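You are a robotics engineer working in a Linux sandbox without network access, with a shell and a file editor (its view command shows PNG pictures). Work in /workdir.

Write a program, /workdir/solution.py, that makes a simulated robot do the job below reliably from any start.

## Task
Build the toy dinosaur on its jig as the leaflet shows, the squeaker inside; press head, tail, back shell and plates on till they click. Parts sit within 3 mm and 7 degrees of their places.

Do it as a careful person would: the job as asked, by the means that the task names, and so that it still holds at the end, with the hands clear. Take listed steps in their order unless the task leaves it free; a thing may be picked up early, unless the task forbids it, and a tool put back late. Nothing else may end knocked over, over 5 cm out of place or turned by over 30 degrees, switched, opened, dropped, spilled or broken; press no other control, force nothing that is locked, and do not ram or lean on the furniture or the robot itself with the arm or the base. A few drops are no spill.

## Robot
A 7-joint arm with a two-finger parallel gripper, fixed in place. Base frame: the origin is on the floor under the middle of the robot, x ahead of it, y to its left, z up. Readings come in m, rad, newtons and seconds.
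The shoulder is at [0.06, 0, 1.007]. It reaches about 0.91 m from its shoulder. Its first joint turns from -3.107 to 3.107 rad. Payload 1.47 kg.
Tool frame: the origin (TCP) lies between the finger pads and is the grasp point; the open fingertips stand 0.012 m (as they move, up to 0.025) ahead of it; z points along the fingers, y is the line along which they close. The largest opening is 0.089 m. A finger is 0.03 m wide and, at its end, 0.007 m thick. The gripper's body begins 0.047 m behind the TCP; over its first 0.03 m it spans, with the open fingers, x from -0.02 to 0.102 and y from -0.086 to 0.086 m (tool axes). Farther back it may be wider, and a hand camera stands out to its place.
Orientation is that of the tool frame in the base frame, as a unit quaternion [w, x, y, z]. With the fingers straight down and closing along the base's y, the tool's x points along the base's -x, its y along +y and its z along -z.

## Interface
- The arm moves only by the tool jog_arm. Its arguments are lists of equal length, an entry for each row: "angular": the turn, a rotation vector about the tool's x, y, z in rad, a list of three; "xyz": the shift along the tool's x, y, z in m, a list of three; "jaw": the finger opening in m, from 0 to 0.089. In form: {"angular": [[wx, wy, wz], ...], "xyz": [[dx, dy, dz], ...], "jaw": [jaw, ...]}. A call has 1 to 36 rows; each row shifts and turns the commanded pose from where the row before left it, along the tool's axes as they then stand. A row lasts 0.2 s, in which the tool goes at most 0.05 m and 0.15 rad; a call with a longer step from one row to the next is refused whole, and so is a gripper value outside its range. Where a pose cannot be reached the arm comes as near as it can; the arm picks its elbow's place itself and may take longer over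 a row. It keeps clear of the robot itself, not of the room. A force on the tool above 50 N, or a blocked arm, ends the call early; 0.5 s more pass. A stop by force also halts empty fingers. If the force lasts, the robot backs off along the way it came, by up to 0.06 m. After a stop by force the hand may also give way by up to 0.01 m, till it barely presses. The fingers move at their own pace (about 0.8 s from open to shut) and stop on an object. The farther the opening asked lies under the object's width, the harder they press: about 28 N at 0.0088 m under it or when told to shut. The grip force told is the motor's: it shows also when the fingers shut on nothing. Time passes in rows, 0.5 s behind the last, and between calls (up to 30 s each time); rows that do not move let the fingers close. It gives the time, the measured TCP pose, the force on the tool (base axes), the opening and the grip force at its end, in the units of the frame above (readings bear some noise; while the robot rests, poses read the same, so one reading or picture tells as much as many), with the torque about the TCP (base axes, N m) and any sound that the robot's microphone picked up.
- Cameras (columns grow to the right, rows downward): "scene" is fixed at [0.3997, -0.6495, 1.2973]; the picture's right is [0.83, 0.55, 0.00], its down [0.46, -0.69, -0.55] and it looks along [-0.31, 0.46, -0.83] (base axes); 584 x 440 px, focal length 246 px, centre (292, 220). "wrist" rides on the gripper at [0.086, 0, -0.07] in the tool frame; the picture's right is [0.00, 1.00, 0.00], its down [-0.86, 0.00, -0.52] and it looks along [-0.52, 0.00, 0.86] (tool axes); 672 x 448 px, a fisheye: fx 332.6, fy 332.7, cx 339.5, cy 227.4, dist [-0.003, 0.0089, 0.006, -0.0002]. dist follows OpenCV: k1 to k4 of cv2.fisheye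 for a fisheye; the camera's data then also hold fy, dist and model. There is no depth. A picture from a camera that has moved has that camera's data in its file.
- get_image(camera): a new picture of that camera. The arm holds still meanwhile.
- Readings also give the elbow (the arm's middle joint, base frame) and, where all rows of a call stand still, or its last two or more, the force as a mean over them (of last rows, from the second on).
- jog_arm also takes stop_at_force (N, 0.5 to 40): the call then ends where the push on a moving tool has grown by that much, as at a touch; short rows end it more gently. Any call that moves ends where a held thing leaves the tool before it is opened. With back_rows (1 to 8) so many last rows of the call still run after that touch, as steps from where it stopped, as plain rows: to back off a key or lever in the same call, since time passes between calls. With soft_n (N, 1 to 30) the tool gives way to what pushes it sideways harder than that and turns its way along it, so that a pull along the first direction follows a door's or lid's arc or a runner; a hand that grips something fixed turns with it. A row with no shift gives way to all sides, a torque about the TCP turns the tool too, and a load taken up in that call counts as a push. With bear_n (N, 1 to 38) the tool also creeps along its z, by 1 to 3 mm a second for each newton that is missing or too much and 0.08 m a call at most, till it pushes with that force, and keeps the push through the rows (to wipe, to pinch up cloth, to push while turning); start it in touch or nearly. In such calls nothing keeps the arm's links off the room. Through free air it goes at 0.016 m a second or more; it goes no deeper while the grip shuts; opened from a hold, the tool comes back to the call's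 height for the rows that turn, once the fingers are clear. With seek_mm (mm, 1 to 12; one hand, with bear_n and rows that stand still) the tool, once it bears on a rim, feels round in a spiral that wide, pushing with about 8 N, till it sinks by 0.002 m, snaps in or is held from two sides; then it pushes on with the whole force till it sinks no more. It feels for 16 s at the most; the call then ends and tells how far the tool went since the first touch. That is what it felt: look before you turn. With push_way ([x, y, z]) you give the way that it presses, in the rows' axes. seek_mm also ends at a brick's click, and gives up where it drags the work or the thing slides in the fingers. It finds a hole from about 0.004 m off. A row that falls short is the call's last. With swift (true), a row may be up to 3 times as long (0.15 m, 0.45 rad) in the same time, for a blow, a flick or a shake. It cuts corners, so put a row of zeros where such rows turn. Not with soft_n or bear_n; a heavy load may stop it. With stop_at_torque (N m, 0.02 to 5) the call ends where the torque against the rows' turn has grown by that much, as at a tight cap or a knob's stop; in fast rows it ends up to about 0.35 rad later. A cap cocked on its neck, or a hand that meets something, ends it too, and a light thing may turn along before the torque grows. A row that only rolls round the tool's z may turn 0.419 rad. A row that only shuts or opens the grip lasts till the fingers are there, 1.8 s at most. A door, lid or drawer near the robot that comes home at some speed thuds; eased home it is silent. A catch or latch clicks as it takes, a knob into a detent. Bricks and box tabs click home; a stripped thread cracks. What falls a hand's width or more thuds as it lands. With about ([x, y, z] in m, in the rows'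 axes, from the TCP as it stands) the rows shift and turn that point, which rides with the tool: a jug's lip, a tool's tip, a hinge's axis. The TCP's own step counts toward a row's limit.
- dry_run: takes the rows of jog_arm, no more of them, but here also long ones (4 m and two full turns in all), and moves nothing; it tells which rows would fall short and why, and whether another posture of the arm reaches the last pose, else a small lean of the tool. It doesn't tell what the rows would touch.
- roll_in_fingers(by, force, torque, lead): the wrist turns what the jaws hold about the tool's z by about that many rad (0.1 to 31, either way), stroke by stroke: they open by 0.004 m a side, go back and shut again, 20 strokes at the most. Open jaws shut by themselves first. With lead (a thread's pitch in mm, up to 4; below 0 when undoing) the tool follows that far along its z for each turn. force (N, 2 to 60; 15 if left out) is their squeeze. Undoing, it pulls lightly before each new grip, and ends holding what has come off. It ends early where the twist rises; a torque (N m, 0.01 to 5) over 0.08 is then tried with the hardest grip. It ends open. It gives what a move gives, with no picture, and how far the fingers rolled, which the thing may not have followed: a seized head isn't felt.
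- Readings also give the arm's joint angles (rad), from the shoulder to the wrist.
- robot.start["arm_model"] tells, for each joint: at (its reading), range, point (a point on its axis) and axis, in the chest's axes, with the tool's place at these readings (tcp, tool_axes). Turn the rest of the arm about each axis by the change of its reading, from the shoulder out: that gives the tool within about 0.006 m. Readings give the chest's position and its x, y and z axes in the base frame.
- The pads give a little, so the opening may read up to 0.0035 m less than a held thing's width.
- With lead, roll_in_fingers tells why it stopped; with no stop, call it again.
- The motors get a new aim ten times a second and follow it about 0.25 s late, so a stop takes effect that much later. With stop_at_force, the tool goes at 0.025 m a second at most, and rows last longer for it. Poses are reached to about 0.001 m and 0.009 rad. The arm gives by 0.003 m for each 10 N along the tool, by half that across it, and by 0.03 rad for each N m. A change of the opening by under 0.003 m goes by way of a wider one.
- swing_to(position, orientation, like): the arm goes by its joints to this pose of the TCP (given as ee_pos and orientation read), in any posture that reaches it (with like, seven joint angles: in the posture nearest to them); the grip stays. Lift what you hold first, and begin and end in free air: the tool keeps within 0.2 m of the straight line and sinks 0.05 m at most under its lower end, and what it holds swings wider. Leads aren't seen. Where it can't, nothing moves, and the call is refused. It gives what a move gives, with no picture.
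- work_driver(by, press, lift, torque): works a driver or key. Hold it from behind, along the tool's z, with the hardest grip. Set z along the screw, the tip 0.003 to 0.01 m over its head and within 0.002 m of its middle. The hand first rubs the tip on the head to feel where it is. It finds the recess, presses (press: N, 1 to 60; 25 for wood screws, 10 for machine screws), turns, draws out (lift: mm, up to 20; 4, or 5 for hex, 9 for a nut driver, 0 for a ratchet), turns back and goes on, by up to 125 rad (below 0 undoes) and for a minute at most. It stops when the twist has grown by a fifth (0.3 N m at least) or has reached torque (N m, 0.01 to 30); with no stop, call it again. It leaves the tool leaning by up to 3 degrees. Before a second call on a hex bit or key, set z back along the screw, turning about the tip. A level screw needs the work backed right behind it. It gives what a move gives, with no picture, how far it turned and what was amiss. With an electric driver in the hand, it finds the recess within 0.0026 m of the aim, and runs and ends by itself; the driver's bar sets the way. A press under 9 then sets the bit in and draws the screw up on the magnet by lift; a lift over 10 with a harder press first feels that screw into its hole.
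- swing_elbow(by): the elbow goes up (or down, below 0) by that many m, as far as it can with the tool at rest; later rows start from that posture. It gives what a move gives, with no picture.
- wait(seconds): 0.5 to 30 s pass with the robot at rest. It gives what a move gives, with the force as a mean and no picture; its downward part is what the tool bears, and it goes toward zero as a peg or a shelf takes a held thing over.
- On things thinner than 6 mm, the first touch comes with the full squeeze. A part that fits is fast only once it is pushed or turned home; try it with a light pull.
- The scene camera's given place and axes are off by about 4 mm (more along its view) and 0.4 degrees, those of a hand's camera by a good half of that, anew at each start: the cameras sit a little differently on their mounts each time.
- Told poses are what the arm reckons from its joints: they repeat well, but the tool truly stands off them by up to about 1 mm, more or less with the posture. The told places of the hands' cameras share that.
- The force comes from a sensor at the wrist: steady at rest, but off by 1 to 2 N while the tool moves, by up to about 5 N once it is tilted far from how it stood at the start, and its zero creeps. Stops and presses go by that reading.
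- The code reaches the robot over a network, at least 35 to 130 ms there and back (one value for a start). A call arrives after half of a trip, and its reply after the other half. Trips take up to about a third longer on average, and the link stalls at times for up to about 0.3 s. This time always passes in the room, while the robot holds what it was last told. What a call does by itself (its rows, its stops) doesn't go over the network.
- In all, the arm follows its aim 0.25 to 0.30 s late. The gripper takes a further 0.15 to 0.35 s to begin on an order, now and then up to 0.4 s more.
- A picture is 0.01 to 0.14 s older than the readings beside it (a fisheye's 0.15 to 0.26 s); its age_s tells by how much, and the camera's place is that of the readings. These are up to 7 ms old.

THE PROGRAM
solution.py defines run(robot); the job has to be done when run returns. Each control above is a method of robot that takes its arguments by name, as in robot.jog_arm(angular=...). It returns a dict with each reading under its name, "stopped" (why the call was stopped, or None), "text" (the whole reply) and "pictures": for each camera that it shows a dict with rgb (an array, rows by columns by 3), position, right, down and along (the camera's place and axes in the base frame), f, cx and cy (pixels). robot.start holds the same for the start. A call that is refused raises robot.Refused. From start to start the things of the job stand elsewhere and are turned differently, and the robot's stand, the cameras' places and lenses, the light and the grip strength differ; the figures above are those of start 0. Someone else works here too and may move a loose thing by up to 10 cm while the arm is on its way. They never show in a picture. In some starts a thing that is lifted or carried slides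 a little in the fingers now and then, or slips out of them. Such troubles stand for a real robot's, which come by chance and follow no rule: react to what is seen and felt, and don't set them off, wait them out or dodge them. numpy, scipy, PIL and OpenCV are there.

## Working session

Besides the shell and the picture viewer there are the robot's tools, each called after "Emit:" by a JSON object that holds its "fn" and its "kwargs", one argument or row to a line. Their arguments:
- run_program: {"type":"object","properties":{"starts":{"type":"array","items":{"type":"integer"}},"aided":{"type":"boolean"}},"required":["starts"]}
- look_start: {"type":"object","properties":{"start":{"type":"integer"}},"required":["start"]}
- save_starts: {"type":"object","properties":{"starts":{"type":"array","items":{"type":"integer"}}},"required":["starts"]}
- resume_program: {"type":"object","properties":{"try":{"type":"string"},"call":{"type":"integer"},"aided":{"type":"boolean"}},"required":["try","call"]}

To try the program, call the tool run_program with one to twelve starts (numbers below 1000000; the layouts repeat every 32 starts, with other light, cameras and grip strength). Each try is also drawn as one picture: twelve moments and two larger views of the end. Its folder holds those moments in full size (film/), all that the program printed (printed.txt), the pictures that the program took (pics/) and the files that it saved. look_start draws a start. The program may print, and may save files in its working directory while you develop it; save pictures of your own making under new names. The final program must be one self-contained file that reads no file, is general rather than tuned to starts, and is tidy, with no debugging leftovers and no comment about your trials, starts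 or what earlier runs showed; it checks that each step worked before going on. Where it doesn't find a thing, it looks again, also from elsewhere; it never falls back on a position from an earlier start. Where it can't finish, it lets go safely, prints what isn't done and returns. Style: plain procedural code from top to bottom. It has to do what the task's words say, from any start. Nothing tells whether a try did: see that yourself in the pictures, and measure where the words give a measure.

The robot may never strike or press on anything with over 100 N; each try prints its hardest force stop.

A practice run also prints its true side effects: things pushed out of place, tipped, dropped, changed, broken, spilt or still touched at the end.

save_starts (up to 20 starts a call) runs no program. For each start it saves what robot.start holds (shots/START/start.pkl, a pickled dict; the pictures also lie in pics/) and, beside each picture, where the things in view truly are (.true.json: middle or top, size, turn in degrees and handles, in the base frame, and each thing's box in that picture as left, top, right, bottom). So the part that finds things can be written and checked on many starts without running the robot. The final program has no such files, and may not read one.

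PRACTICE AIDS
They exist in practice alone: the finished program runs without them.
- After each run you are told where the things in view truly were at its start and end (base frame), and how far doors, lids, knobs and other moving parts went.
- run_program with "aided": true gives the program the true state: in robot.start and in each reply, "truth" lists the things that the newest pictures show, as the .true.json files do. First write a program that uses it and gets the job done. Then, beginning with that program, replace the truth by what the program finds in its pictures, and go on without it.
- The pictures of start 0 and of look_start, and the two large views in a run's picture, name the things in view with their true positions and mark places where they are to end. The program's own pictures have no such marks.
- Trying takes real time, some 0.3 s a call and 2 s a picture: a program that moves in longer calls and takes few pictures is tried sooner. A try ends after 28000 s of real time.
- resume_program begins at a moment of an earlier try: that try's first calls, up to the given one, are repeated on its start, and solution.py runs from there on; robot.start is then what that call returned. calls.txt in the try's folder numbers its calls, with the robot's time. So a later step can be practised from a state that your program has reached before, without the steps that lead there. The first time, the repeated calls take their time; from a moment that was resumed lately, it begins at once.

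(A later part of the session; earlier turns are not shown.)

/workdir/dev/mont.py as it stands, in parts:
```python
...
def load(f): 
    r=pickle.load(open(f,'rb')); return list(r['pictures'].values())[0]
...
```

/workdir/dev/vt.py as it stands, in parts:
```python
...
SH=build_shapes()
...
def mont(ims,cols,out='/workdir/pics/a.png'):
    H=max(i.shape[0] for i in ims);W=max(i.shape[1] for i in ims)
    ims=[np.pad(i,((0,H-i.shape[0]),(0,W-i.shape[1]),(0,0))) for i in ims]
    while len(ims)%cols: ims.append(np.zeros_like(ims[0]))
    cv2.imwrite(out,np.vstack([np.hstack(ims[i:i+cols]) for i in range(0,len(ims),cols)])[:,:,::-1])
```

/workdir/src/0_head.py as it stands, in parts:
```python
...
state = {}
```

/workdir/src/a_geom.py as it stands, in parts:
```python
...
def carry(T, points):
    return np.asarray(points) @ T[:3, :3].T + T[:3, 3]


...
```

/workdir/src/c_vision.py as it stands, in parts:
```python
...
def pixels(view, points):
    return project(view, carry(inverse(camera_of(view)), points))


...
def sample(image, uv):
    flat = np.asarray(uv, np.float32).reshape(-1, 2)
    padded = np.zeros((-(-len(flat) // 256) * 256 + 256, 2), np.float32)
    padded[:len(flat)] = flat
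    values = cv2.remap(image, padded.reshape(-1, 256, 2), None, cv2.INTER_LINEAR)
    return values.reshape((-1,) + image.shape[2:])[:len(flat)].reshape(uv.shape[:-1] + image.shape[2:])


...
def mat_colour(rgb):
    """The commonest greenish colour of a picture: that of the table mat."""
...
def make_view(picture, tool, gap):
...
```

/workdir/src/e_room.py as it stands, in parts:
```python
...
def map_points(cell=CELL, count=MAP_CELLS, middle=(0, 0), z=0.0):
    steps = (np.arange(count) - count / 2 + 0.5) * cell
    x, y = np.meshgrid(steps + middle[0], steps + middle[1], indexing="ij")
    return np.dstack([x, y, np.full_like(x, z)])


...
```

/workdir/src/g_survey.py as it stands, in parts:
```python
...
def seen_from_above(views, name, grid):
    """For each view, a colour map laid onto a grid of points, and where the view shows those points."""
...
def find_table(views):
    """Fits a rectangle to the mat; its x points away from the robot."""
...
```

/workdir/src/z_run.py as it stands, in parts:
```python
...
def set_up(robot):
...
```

Emit:
{"fn": "run_program", "kwargs": {
  "starts": [56,57,58,59,60,61,62,63],
  "aided": true
}}

```text
start 56: the program ran to its end; ended at 20 s after 17 calls; force stops 0; side effects: none; picture: runs/018_start56/film.png
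truly, at the start (base frame, m): figure jig middle [0.446, 0.275, 0.75], turned 42.0 degrees; cream belly shell middle [0.113, 0.545, 0.763], turned 61.0 degrees; dinosaur leg middle [0.405, 0.097, 0.754], turned -135.0 degrees; dinosaur leg middle [0.641, 0.26, 0.754], turned 22.0 degrees; dinosaur leg middle [0.695, -0.034, 0.757], turned -87.0 degrees; dinosaur leg middle [0.444, 0.134, 0.754], turned -160.0 degrees; black squeaker middle [0.545, 0.201, 0.752], turned 166.0 degrees; dinosaur head middle [0.182, 0.459, 0.759], turned -164.0 degrees; dinosaur tail middle [0.232, 0.302, 0.755], turned -56.0 degrees; teal back shell middle [0.4, 0.538, 0.761], turned -47.0 degrees; small red back plate middle [0.839, 0.201, 0.754], turned 16.0 degrees; medium red back plate middle [0.891, 0.061, 0.758], turned 154.0 degrees; tray of dinosaur shells middle [0.226, 0.463, 0.747], turned -42.0 degrees
truly, at the end (base frame, m): figure jig middle [0.446, 0.275, 0.75], turned 42.0 degrees; cream belly shell middle [0.113, 0.545, 0.763], turned 61.0 degrees; dinosaur leg middle [0.405, 0.097, 0.754], turned -135.0 degrees; dinosaur leg middle [0.641, 0.26, 0.754], turned 22.0 degrees; dinosaur leg middle [0.695, -0.034, 0.757], turned -87.0 degrees; dinosaur leg middle [0.444, 0.134, 0.754], turned -160.0 degrees; black squeaker middle [0.545, 0.201, 0.752], turned 166.0 degrees; dinosaur head middle [0.182, 0.459, 0.759], turned -164.0 degrees; dinosaur tail middle [0.232, 0.302, 0.755], turned -56.0 degrees; teal back shell middle [0.4, 0.538, 0.761], turned -47.0 degrees; small red back plate middle [0.839, 0.201, 0.754], turned 16.0 degrees; medium red back plate middle [0.521, 0.161, 0.758], turned -149.0 degrees; large red back plate middle [0.688, 0.115, 0.769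], turned -45.0 degrees; medium red back plate middle [0.891, 0.061, 0.758], turned 154.0 degrees; small red back plate middle [0.781, 0.025, 0.754], turned -164.0 degrees; white parts board middle [0.647, 0.074, 0.749], turned -45.0 degrees
table [0.61 0.41 0.74] 45.00000762939453 [0.42 0.6 ] [-0.21 -0.69 -0.01  2.56 -0.01  0.58  0.  ]
17 []

start 57: the program ran to its end; ended at 18 s after 17 calls; force stops 0; side effects: none; picture: runs/018_start57/film.png
truly, at the start (base frame, m): figure jig middle [0.499, 0.293, 0.75], turned -45.0 degrees; cream belly shell middle [0.178, 0.402, 0.759], turned -79.0 degrees; dinosaur leg middle [0.771, 0.003, 0.754], turned 77.0 degrees; dinosaur leg middle [0.423, 0.162, 0.754], turned -84.0 degrees; dinosaur leg middle [0.626, -0.006, 0.751], turned -37.0 degrees; dinosaur leg middle [0.561, 0.385, 0.754], turned 87.0 degrees; black squeaker middle [0.659, 0.253, 0.752], turned -47.0 degrees; dinosaur head middle [0.333, 0.25, 0.755], turned -151.0 degrees; dinosaur tail middle [0.445, 0.715, 0.755], turned 121.0 degrees; teal back shell middle [0.274, 0.542, 0.765], turned -174.0 degrees; small red back plate middle [0.634, 0.099, 0.76], turned 11.0 degrees; medium red back plate middle [0.614, 0.339, 0.758], turned -101.0 degrees; large red back plate middle [0.723, 0.15, 0.769], turned -45.0 degrees; medium red back plate middle [0.886, -0.054, 0.758], turned -142.0 degrees; small red back plate middle [0.851, 0.051, 0.754], turned -11.0 degrees; tray of dinosaur shells middle [0.294, 0.498, 0.747], turned -45.0 degrees
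truly, at the end (base frame, m): figure jig middle [0.499, 0.293, 0.75], turned -45.0 degrees; cream belly shell middle [0.178, 0.402, 0.759], turned -79.0 degrees; dinosaur leg middle [0.771, 0.003, 0.754], turned 77.0 degrees; dinosaur leg middle [0.423, 0.162, 0.754], turned -84.0 degrees; dinosaur leg middle [0.626, -0.006, 0.751], turned -37.0 degrees; dinosaur leg middle [0.561, 0.385, 0.754], turned 87.0 degrees; black squeaker middle [0.659, 0.253, 0.752], turned -47.0 degrees; dinosaur head middle [0.333, 0.25, 0.755], turned -151.0 degrees; dinosaur tail middle [0.445, 0.715, 0.755], turned 121.0 degrees; teal back shell middle [0.274, 0.542, 0.765], turned -174.0 degrees; small red back plate middle [0.634, 0.099, 0.76], turned 11.0 degrees; medium red back plate middle [0.614, 0.339, 0.758], turned -101.0 degrees; large red back plate middle [0.723, 0.15, 0.769], turned -45.0 degrees; medium red back plate middle [0.886, -0.054, 0.758], turned -142.0 degrees; small red back plate middle [0.851, 0.051, 0.754], turned -11.0 degrees
table [0.65 0.44 0.74] 44.78700637817383 [0.42 0.6 ] [-0.21 -0.7  -0.    2.57  0.    0.57 -0.01]
17 []

start 58: the program ran to its end; ended at 19 s after 17 calls; force stops 0; side effects: none; picture: runs/018_start58/film.png
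truly, at the start (base frame, m): figure jig middle [0.429, -0.043, 0.75], turned 174.0 degrees; cream belly shell middle [0.319, 0.323, 0.761], turned -171.0 degrees; dinosaur leg middle [0.437, -0.481, 0.754], turned 71.0 degrees; dinosaur leg middle [0.584, -0.093, 0.754], turned 59.0 degrees; dinosaur leg middle [0.485, -0.537, 0.754], turned 140.0 degrees; dinosaur leg middle [0.445, -0.151, 0.754], turned 42.0 degrees; black squeaker middle [0.303, -0.256, 0.752], turned -70.0 degrees; dinosaur head middle [0.639, 0.067, 0.755], turned 89.0 degrees; dinosaur tail middle [0.31, 0.22, 0.755], turned 115.0 degrees; teal back shell middle [0.673, 0.283, 0.761], turned -113.0 degrees; small red back plate middle [0.637, -0.157, 0.754], turned 138.0 degrees; medium red back plate middle [0.55, -0.131, 0.758], turned 9.0 degrees; large red back plate middle [0.518, -0.305, 0.769], turned -90.0 degrees; medium red back plate middle [0.486, -0.348, 0.764], turned -134.0 degrees; small red back plate middle [0.565, -0.428, 0.745], turned -26.0 degrees; tray of dinosaur shells middle [0.46, 0.245, 0.747], turned -90.0 degrees
truly, at the end (base frame, m): figure jig middle [0.429, -0.043, 0.75], turned 174.0 degrees; cream belly shell middle [0.319, 0.323, 0.761], turned -171.0 degrees; dinosaur leg middle [0.437, -0.481, 0.754], turned 71.0 degrees; dinosaur leg middle [0.584, -0.093, 0.754], turned 59.0 degrees; dinosaur leg middle [0.485, -0.537, 0.754], turned 140.0 degrees; dinosaur leg middle [0.445, -0.151, 0.754], turned 42.0 degrees; black squeaker middle [0.303, -0.256, 0.752], turned -70.0 degrees; dinosaur head middle [0.639, 0.067, 0.755], turned 89.0 degrees; dinosaur tail middle [0.31, 0.22, 0.755], turned 115.0 degrees; teal back shell middle [0.673, 0.283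, 0.761], turned -113.0 degrees; small red back plate middle [0.637, -0.157, 0.754], turned 138.0 degrees; medium red back plate middle [0.55, -0.131, 0.758], turned 9.0 degrees; large red back plate middle [0.518, -0.305, 0.769], turned -90.0 degrees; medium red back plate middle [0.486, -0.348, 0.764], turned -134.0 degrees; small red back plate middle [0.565, -0.428, 0.745], turned -26.0 degrees; white parts board middle [0.46, -0.305, 0.749], turned -90.0 degrees
table [ 0.67 -0.05  0.74] 0.5256341099739075 [0.42 0.6 ] [-0.91 -0.69 -0.01  2.56 -0.02  0.57  0.02]
17 []

start 59: the program ran to its end; ended at 19 s after 17 calls; force stops 0; side effects: none; picture: runs/018_start59/film.png
truly, at the start (base frame, m): figure jig middle [0.421, -0.057, 0.75], turned -81.0 degrees; cream belly shell middle [0.253, 0.229, 0.759], turned -116.0 degrees; dinosaur leg middle [0.631, -0.332, 0.754], turned 26.0 degrees; dinosaur leg middle [0.28, -0.324, 0.754], turned -64.0 degrees; dinosaur leg middle [0.557, -0.002, 0.754], turned -179.0 degrees; dinosaur leg middle [0.422, -0.565, 0.754], turned -3.0 degrees; black squeaker middle [0.286, -0.379, 0.752], turned 155.0 degrees; dinosaur head middle [0.309, -0.136, 0.755], turned 103.0 degrees; dinosaur tail middle [0.652, 0.299, 0.755], turned 129.0 degrees; teal back shell middle [0.387, 0.3, 0.765], turned -52.0 degrees; small red back plate middle [0.524, -0.092, 0.754], turned -150.0 degrees; medium red back plate middle [0.523, -0.181, 0.758], turned 59.0 degrees; large red back plate middle [0.468, -0.305, 0.769], turned -90.0 degrees; medium red back plate middle [0.568, -0.335, 0.758], turned 63.0 degrees; small red back plate middle [0.628, -0.461, 0.754], turned -131.0 degrees; dinosaur leaflet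 middle [0.699, -0.067, 0.873], turned -89.0 degrees
truly, at the end (base frame, m): figure jig middle [0.421, -0.057, 0.75], turned -81.0 degrees; cream belly shell middle [0.253, 0.229, 0.759], turned -116.0 degrees; dinosaur leg middle [0.631, -0.332, 0.754], turned 26.0 degrees; dinosaur leg middle [0.28, -0.324, 0.754], turned -64.0 degrees; dinosaur leg middle [0.557, -0.002, 0.754], turned -179.0 degrees; dinosaur leg middle [0.422, -0.565, 0.754], turned -3.0 degrees; black squeaker middle [0.286, -0.379, 0.752], turned 155.0 degrees; dinosaur head middle [0.309, -0.136, 0.755], turned 103.0 degrees; dinosaur tail middle [0.652, 0.299, 0.755], turned 129.0 degrees; teal back shell middle [0.387, 0.3, 0.765], turned -52.0 degrees; small red back plate middle [0.524, -0.092, 0.754], turned -150.0 degrees; medium red back plate middle [0.523, -0.181, 0.758], turned 59.0 degrees; large red back plate middle [0.468, -0.305, 0.769], turned -90.0 degrees; medium red back plate middle [0.568, -0.335, 0.758], turned 63.0 degrees; small red back plate middle [0.628, -0.461, 0.754], turned -131.0 degrees; tray of dinosaur shells middle [0.41, 0.245, 0.747], turned -90.0 degrees
table [ 0.62 -0.05  0.74] -1.4033418597069752e-14 [0.42 0.6 ] [ 0.78 -0.69 -0.01  2.56 -0.01  0.57  0.01]
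18 [{'name': 'dinosaur leaflet', 'centre': [0.699, -0.067, 0.873], 'size': [0.42, 0.193, 0.265], 'yaw': -89.0, 'tilt': 0, 'foot_top_z': [0.74, 1.005]}]

start 60: the program ran to its end; ended at 18 s after 17 calls; force stops 0; side effects: none; picture: runs/018_start60/film.png
truly, at the start (base frame, m): figure jig middle [0.421, 0.16, 0.75], turned -171.0 degrees; cream belly shell middle [0.14, 0.482, 0.763], turned 47.0 degrees; dinosaur leg middle [0.533, 0.079, 0.754], turned 49.0 degrees; dinosaur leg middle [0.652, 0.271, 0.754], turned 46.0 degrees; dinosaur leg middle [0.763, -0.015, 0.76], turned 48.0 degrees; dinosaur leg middle [0.704, -0.045, 0.76], turned 6.0 degrees; black squeaker middle [0.671, 0.223, 0.752], turned 103.0 degrees; dinosaur head middle [0.245, 0.334, 0.759], turned -63.0 degrees; dinosaur tail middle [0.587, 0.326, 0.755], turned -68.0 degrees; teal back shell middle [0.265, 0.507, 0.765], turned -70.0 degrees; small red back plate middle [0.857, 0.164, 0.754], turned 178.0 degrees; medium red back plate middle [0.725, 0.173, 0.745], turned -100.0 degrees; large red back plate middle [0.723, 0.08, 0.769], turned -45.0 degrees; small red back plate middle [0.899, 0.119, 0.754], turned 91.0 degrees; tray of dinosaur shells middle [0.251, 0.431, 0.747], turned -67.0 degrees
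truly, at the end (base frame, m): figure jig middle [0.421, 0.16, 0.75], turned -171.0 degrees; cream belly shell middle [0.14, 0.482, 0.763], turned 47.0 degrees; dinosaur leg middle [0.533, 0.079, 0.754], turned 49.0 degrees; dinosaur leg middle [0.652, 0.271, 0.754], turned 46.0 degrees; dinosaur leg middle [0.763, -0.015, 0.76], turned 48.0 degrees; dinosaur leg middle [0.704, -0.045, 0.76], turned 6.0 degrees; black squeaker middle [0.671, 0.223, 0.752], turned 103.0 degrees; dinosaur head middle [0.245, 0.334, 0.759], turned -63.0 degrees; dinosaur tail middle [0.587, 0.326, 0.755], turned -68.0 degrees; teal back shell middle [0.265, 0.507, 0.765], turned -70.0 degrees; small red back plate middle [0.857, 0.164, 0.754], turned 178.0 degrees; medium red back plate middle [0.725, 0.173, 0.745], turned -100.0 degrees; large red back plate middle [0.723, 0.08, 0.769], turned -45.0 degrees; medium red back plate middle [0.777, 0.026, 0.766], turned -45.0 degrees; small red back plate middle [0.899, 0.119, 0.754], turned 91.0 degrees
table [0.65 0.37 0.74] 45.00000000000001 [0.42 0.6 ] [-0.28 -0.69  0.    2.56 -0.    0.58  0.  ]
17 []

start 61: the program ran to its end; ended at 24 s after 18 calls; force stops 0; side effects: none; picture: runs/018_start61/film.png
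truly, at the start (base frame, m): figure jig middle [0.525, -0.266, 0.75], turned -171.0 degrees; cream belly shell middle [0.394, 0.253, 0.763], turned -102.0 degrees; dinosaur leg middle [0.381, -0.537, 0.76], turned -21.0 degrees; dinosaur leg middle [0.351, -0.456, 0.754], turned 16.0 degrees; dinosaur leg middle [0.4, -0.448, 0.76], turned 138.0 degrees; dinosaur leg middle [0.576, -0.682, 0.754], turned 131.0 degrees; black squeaker middle [0.295, -0.241, 0.752], turned -126.0 degrees; dinosaur head middle [0.537, 0.105, 0.759], turned 67.0 degrees; dinosaur tail middle [0.308, 0.008, 0.755], turned -4.0 degrees; teal back shell middle [0.505, 0.23, 0.766], turned -175.0 degrees; small red back plate middle [0.35, -0.251, 0.754], turned 80.0 degrees; medium red back plate middle [0.571, -0.336, 0.745], turned -96.0 degrees; large red back plate middle [0.518, -0.455, 0.769], turned -90.0 degrees; medium red back plate middle [0.583, -0.43, 0.758], turned 24.0 degrees; small red back plate middle [0.66, -0.595, 0.754], turned 109.0 degrees; dinosaur leaflet middle [0.751, -0.202, 0.873], turned -88.0 degrees
truly, at the end (base frame, m): figure jig middle [0.525, -0.266, 0.75], turned -171.0 degrees; cream belly shell middle [0.394, 0.253, 0.763], turned -102.0 degrees; dinosaur leg middle [0.381, -0.537, 0.76], turned -21.0 degrees; dinosaur leg middle [0.351, -0.456, 0.754], turned 16.0 degrees; dinosaur leg middle [0.4, -0.448, 0.76], turned 138.0 degrees; dinosaur leg middle [0.576, -0.682, 0.754], turned 131.0 degrees; black squeaker middle [0.295, -0.241, 0.752], turned -126.0 degrees; dinosaur head middle [0.537, 0.105, 0.759], turned 67.0 degrees; dinosaur tail middle [0.308, 0.008, 0.755], turned -4.0 degrees; teal back shell middle [0.505, 0.23, 0.766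], turned -175.0 degrees; medium red back plate middle [0.571, -0.336, 0.745], turned -96.0 degrees; large red back plate middle [0.518, -0.455, 0.769], turned -90.0 degrees; medium red back plate middle [0.583, -0.43, 0.758], turned 24.0 degrees; small red back plate middle [0.66, -0.595, 0.754], turned 109.0 degrees; white parts board middle [0.46, -0.455, 0.749], turned -90.0 degrees
table [ 0.68 -0.19  0.74] -1.4033418597069752e-14 [0.42 0.6 ] [-0.99 -0.7  -0.14  2.56 -0.2   0.59  0.15]
18 [{'name': 'dinosaur leaflet', 'centre': [0.751, -0.202, 0.873], 'size': [0.42, 0.193, 0.265], 'yaw': -88.0, 'tilt': 0, 'foot_top_z': [0.74, 1.005]}]

start 62: the program ran to its end; ended at 20 s after 17 calls; force stops 0; side effects: none; picture: runs/018_start62/film.png
truly, at the start (base frame, m): figure jig middle [0.375, -0.074, 0.75], turned 86.0 degrees; cream belly shell middle [0.405, 0.193, 0.763], turned -130.0 degrees; dinosaur leg middle [0.498, -0.519, 0.754], turned 30.0 degrees; dinosaur leg middle [0.452, -0.45, 0.76], turned 175.0 degrees; dinosaur leg middle [0.556, -0.115, 0.754], turned 93.0 degrees; dinosaur leg middle [0.403, -0.21, 0.754], turned -66.0 degrees; black squeaker middle [0.332, -0.361, 0.752], turned -37.0 degrees; dinosaur head middle [0.598, -0.033, 0.755], turned 64.0 degrees; dinosaur tail middle [0.476, 0.071, 0.759], turned -160.0 degrees; teal back shell middle [0.653, 0.243, 0.761], turned 110.0 degrees; small red back plate middle [0.581, -0.201, 0.754], turned 108.0 degrees; medium red back plate middle [0.62, -0.146, 0.758], turned -99.0 degrees; large red back plate middle [0.518, -0.355, 0.769], turned -90.0 degrees; medium red back plate middle [0.436, -0.585, 0.758], turned -137.0 degrees; small red back plate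 middle [0.477, -0.414, 0.76], turned 104.0 degrees; white parts board middle [0.46, -0.355, 0.749], turned -90.0 degrees
truly, at the end (base frame, m): figure jig middle [0.375, -0.074, 0.75], turned 86.0 degrees; cream belly shell middle [0.405, 0.193, 0.763], turned -130.0 degrees; dinosaur leg middle [0.498, -0.519, 0.754], turned 30.0 degrees; dinosaur leg middle [0.556, -0.115, 0.754], turned 93.0 degrees; black squeaker middle [0.332, -0.361, 0.752], turned -37.0 degrees; dinosaur head middle [0.598, -0.033, 0.755], turned 64.0 degrees; dinosaur tail middle [0.476, 0.071, 0.759], turned -160.0 degrees; teal back shell middle [0.653, 0.243, 0.761], turned 110.0 degrees; small red back plate middle [0.581, -0.201, 0.754], turned 108.0 degrees; medium red back plate middle [0.62, -0.146, 0.758], turned -99.0 degrees; large red back plate middle [0.518, -0.355, 0.769], turned -90.0 degrees; small red back plate middle [0.477, -0.414, 0.76], turned 104.0 degrees; tray of dinosaur shells middle [0.454, 0.195, 0.747], turned -90.0 degrees
table [ 0.67 -0.1   0.74] -1.4033418597069752e-14 [0.42 0.6 ] [ 0.68 -0.69  0.01  2.56  0.01  0.58 -0.01]
18 [{'name': 'dinosaur leaflet', 'centre': [0.788, -0.131, 0.873], 'size': [0.42, 0.193, 0.265], 'yaw': -84.0, 'tilt': 0, 'foot_top_z': [0.74, 1.005]}]

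start 63: the program ran to its end; ended at 21 s after 17 calls; force stops 0; side effects: none; picture: runs/018_start63/film.png
truly, at the start (base frame, m): figure jig middle [0.474, 0.3, 0.75], turned -55.0 degrees; cream belly shell middle [0.19, 0.404, 0.759], turned 134.0 degrees; dinosaur leg middle [0.539, 0.079, 0.754], turned -63.0 degrees; dinosaur leg middle [0.688, 0.344, 0.754], turned 128.0 degrees; dinosaur leg middle [0.808, 0.146, 0.754], turned -130.0 degrees; dinosaur leg middle [0.377, 0.237, 0.754], turned 135.0 degrees; black squeaker middle [0.612, 0.169, 0.758], turned -40.0 degrees; dinosaur head middle [0.258, 0.758, 0.755], turned -74.0 degrees; dinosaur tail middle [0.279, 0.283, 0.755], turned 114.0 degrees; teal back shell middle [0.455, 0.534, 0.761], turned 140.0 degrees; small red back plate middle [0.698, 0.295, 0.754], turned 89.0 degrees; medium red back plate middle [0.492, 0.418, 0.758], turned -130.0 degrees; large red back plate middle [0.688, 0.186, 0.769], turned -45.0 degrees; medium red back plate middle [0.905, 0.079, 0.758], turned 57.0 degrees; small red back plate middle [0.694, 0.114, 0.76], turned 93.0 degrees; white parts board middle [0.647, 0.145, 0.749], turned -45.0 degrees
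truly, at the end (base frame, m): figure jig middle [0.474, 0.3, 0.75], turned -55.0 degrees; cream belly shell middle [0.19, 0.404, 0.759], turned 134.0 degrees; dinosaur leg middle [0.539, 0.079, 0.754], turned -63.0 degrees; dinosaur leg middle [0.688, 0.344, 0.754], turned 128.0 degrees; dinosaur leg middle [0.808, 0.146, 0.754], turned -130.0 degrees; dinosaur leg middle [0.377, 0.237, 0.754], turned 135.0 degrees; black squeaker middle [0.612, 0.169, 0.758], turned -40.0 degrees; dinosaur head middle [0.258, 0.758, 0.755], turned -74.0 degrees; dinosaur tail middle [0.279, 0.283, 0.755], turned 114.0 degrees; teal back shell middle [0.455, 0.534, 0.761], turned 140.0 degrees; small red back plate middle [0.698, 0.295, 0.754], turned 89.0 degrees; medium red back plate middle [0.492, 0.418, 0.758], turned -130.0 degrees; large red back plate middle [0.688, 0.186, 0.769], turned -45.0 degrees; medium red back plate middle [0.905, 0.079, 0.758], turned 57.0 degrees; small red back plate middle [0.694, 0.114, 0.76], turned 93.0 degrees; tray of dinosaur shells middle [0.258, 0.534, 0.747], turned -45.0 degrees
table [0.61 0.48 0.74] 45.00000000000001 [0.42 0.6 ] [ 1.46 -0.69  0.02  2.56  0.03  0.58 -0.02]
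17 []
```

```bash
cd /workdir
cat >> dev/vt.py <<'EOF'
KIND={'figure jig':'jig','cream belly shell':'belly','dinosaur leg':'leg','black squeaker':'squeaker','dinosaur head':'head','dinosaur tail':'tail','teal back shell':'back','small red back plate':'small plate','medium red back plate':'medium plate','large red back plate':'large plate','white parts board':'board','tray of dinosaur shells':'tray','dinosaur leaflet':'leaflet'}
class FakeRobot: pass
def loadlog(f,tags=None):
    L=pickle.load(open(f,'rb')); r=FakeRobot(); r.start=L['start']
    global build_shapes
    keep=build_shapes; build_shapes=lambda: SH
    set_up(r); build_shapes=keep
    if state.get('mat') is None: state['mat']=mat_colour(L['start']['pictures']['wrist']['rgb'])
    views=[]
    for v in L['views']:
        if tags is None or v['tag'] in tags:
            w=make_view(v['picture'],v['tool'],v['gap']); w['tag']=v['tag']; views.append(w)
    return L,views
def over(s): return loadlog(glob.glob(f'/workdir/runs/01[678]_start{s}/log.pkl')[0])
EOF
cat > dev/o1.py <<'EOF'
exec(open('/workdir/dev/vt.py').read())
s=int(sys.argv[1]); L,V=over(s)
mont([v['rgb'][::-1,::-1] for v in V]+[L['start']['pictures']['wrist']['rgb'][::-1,::-1]],3)
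EOF
python3 dev/o1.py 33
```

```text
(no output)
```

View /workdir/pics/a.png

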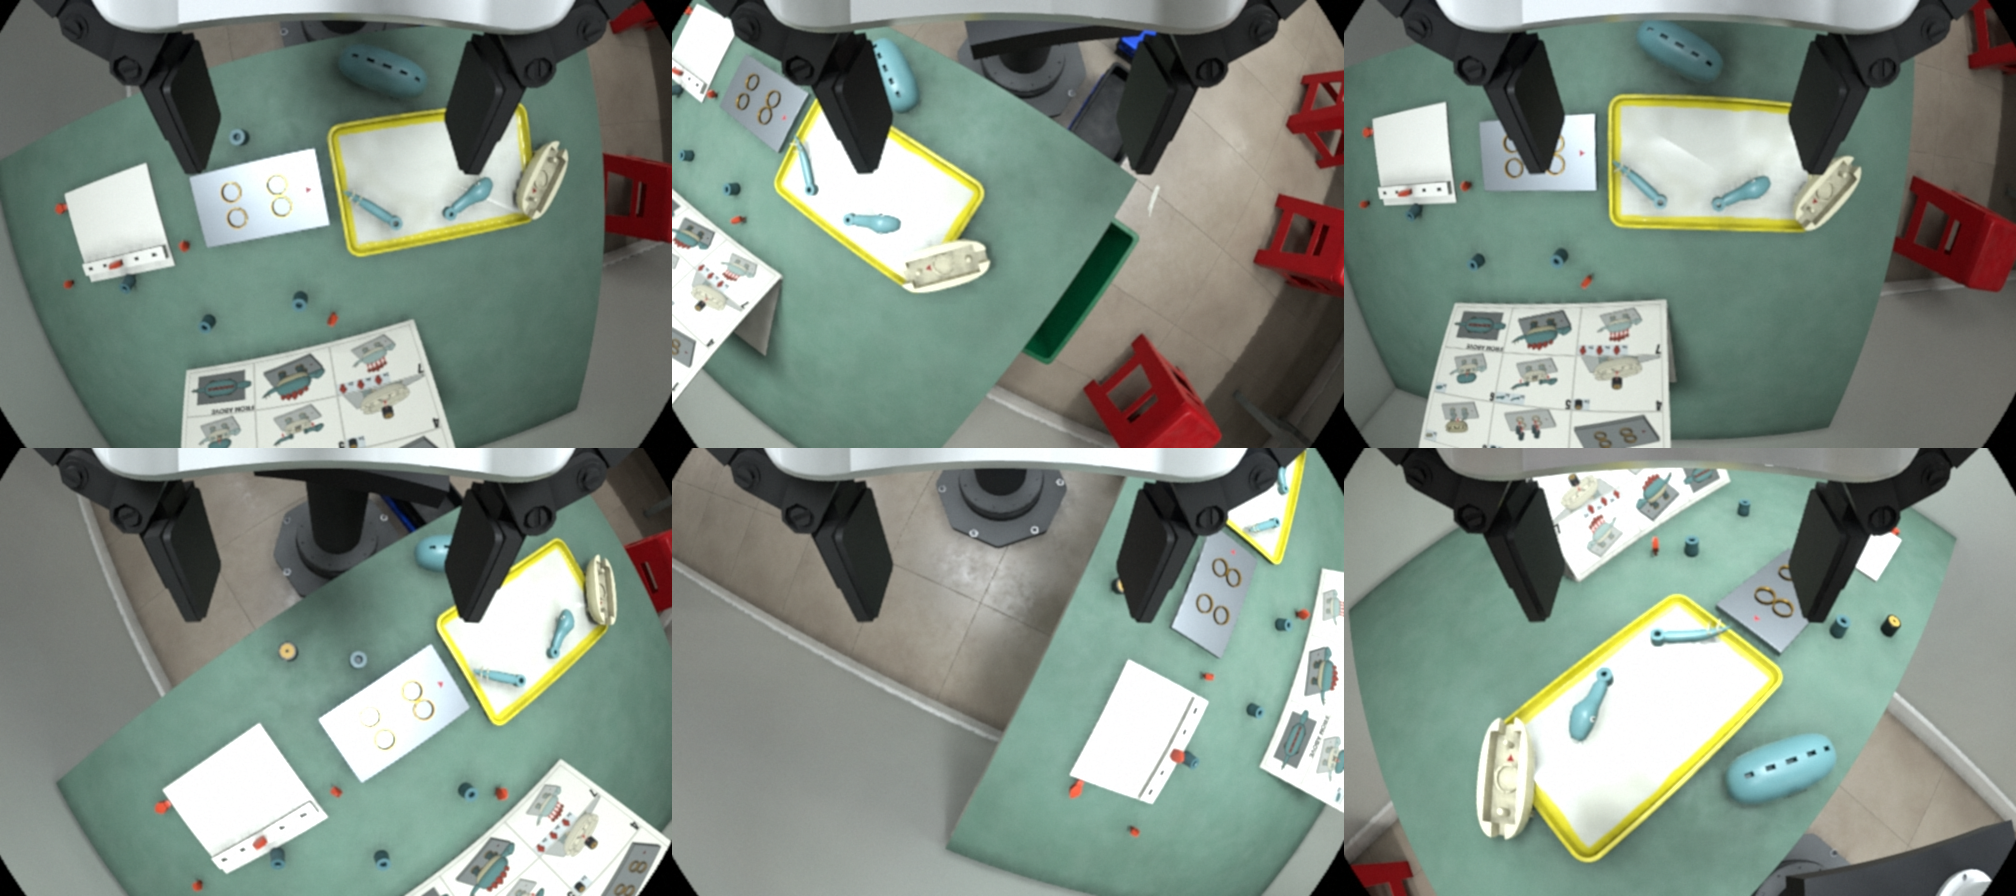

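```bash
cd /workdir; cat > dev/o2.py <<'EOF'
exec(open('/workdir/dev/vt.py').read())
ims=[]
for s in map(int,sys.argv[1:]):
    L,V=over(s); find_table(V)
    g=map_points(0.003,420,z=0.010)[60:360]; g=carry(state['table'],g)
    R=[];S=[]
    for v in V:
        uv=pixels(v,g); R.append(sample(v['rgb'].astype(np.float32),uv)); S.append(sample(v['open'],uv)>0.99)
    R=np.array(R);S=np.array(S); R[~S]=np.nan
    import warnings; warnings.simplefilter('ignore')
    im=np.nan_to_num(np.nanmedian(R,0)).astype(np.uint8)
    def med(n):
        l,sh=seen_from_above(V,n,g); return (l*sh).sum(0)/np.maximum(sh.sum(0),1)
    a=np.dstack([med('red'),med('mat')*0.5+med('yellow'),med('teal')]); b=np.dstack([med('cream'),med('pale'),med('black')])
    ims+=[im[::-1,::-1],(np.clip(a,0,1)*255).astype(np.uint8)[::-1,::-1],(b*255).astype(np.uint8)[::-1,::-1]]
mont(ims,3)
EOF
python3 dev/o2.py 32 33 34 35 36
```

```text
(no output)
```

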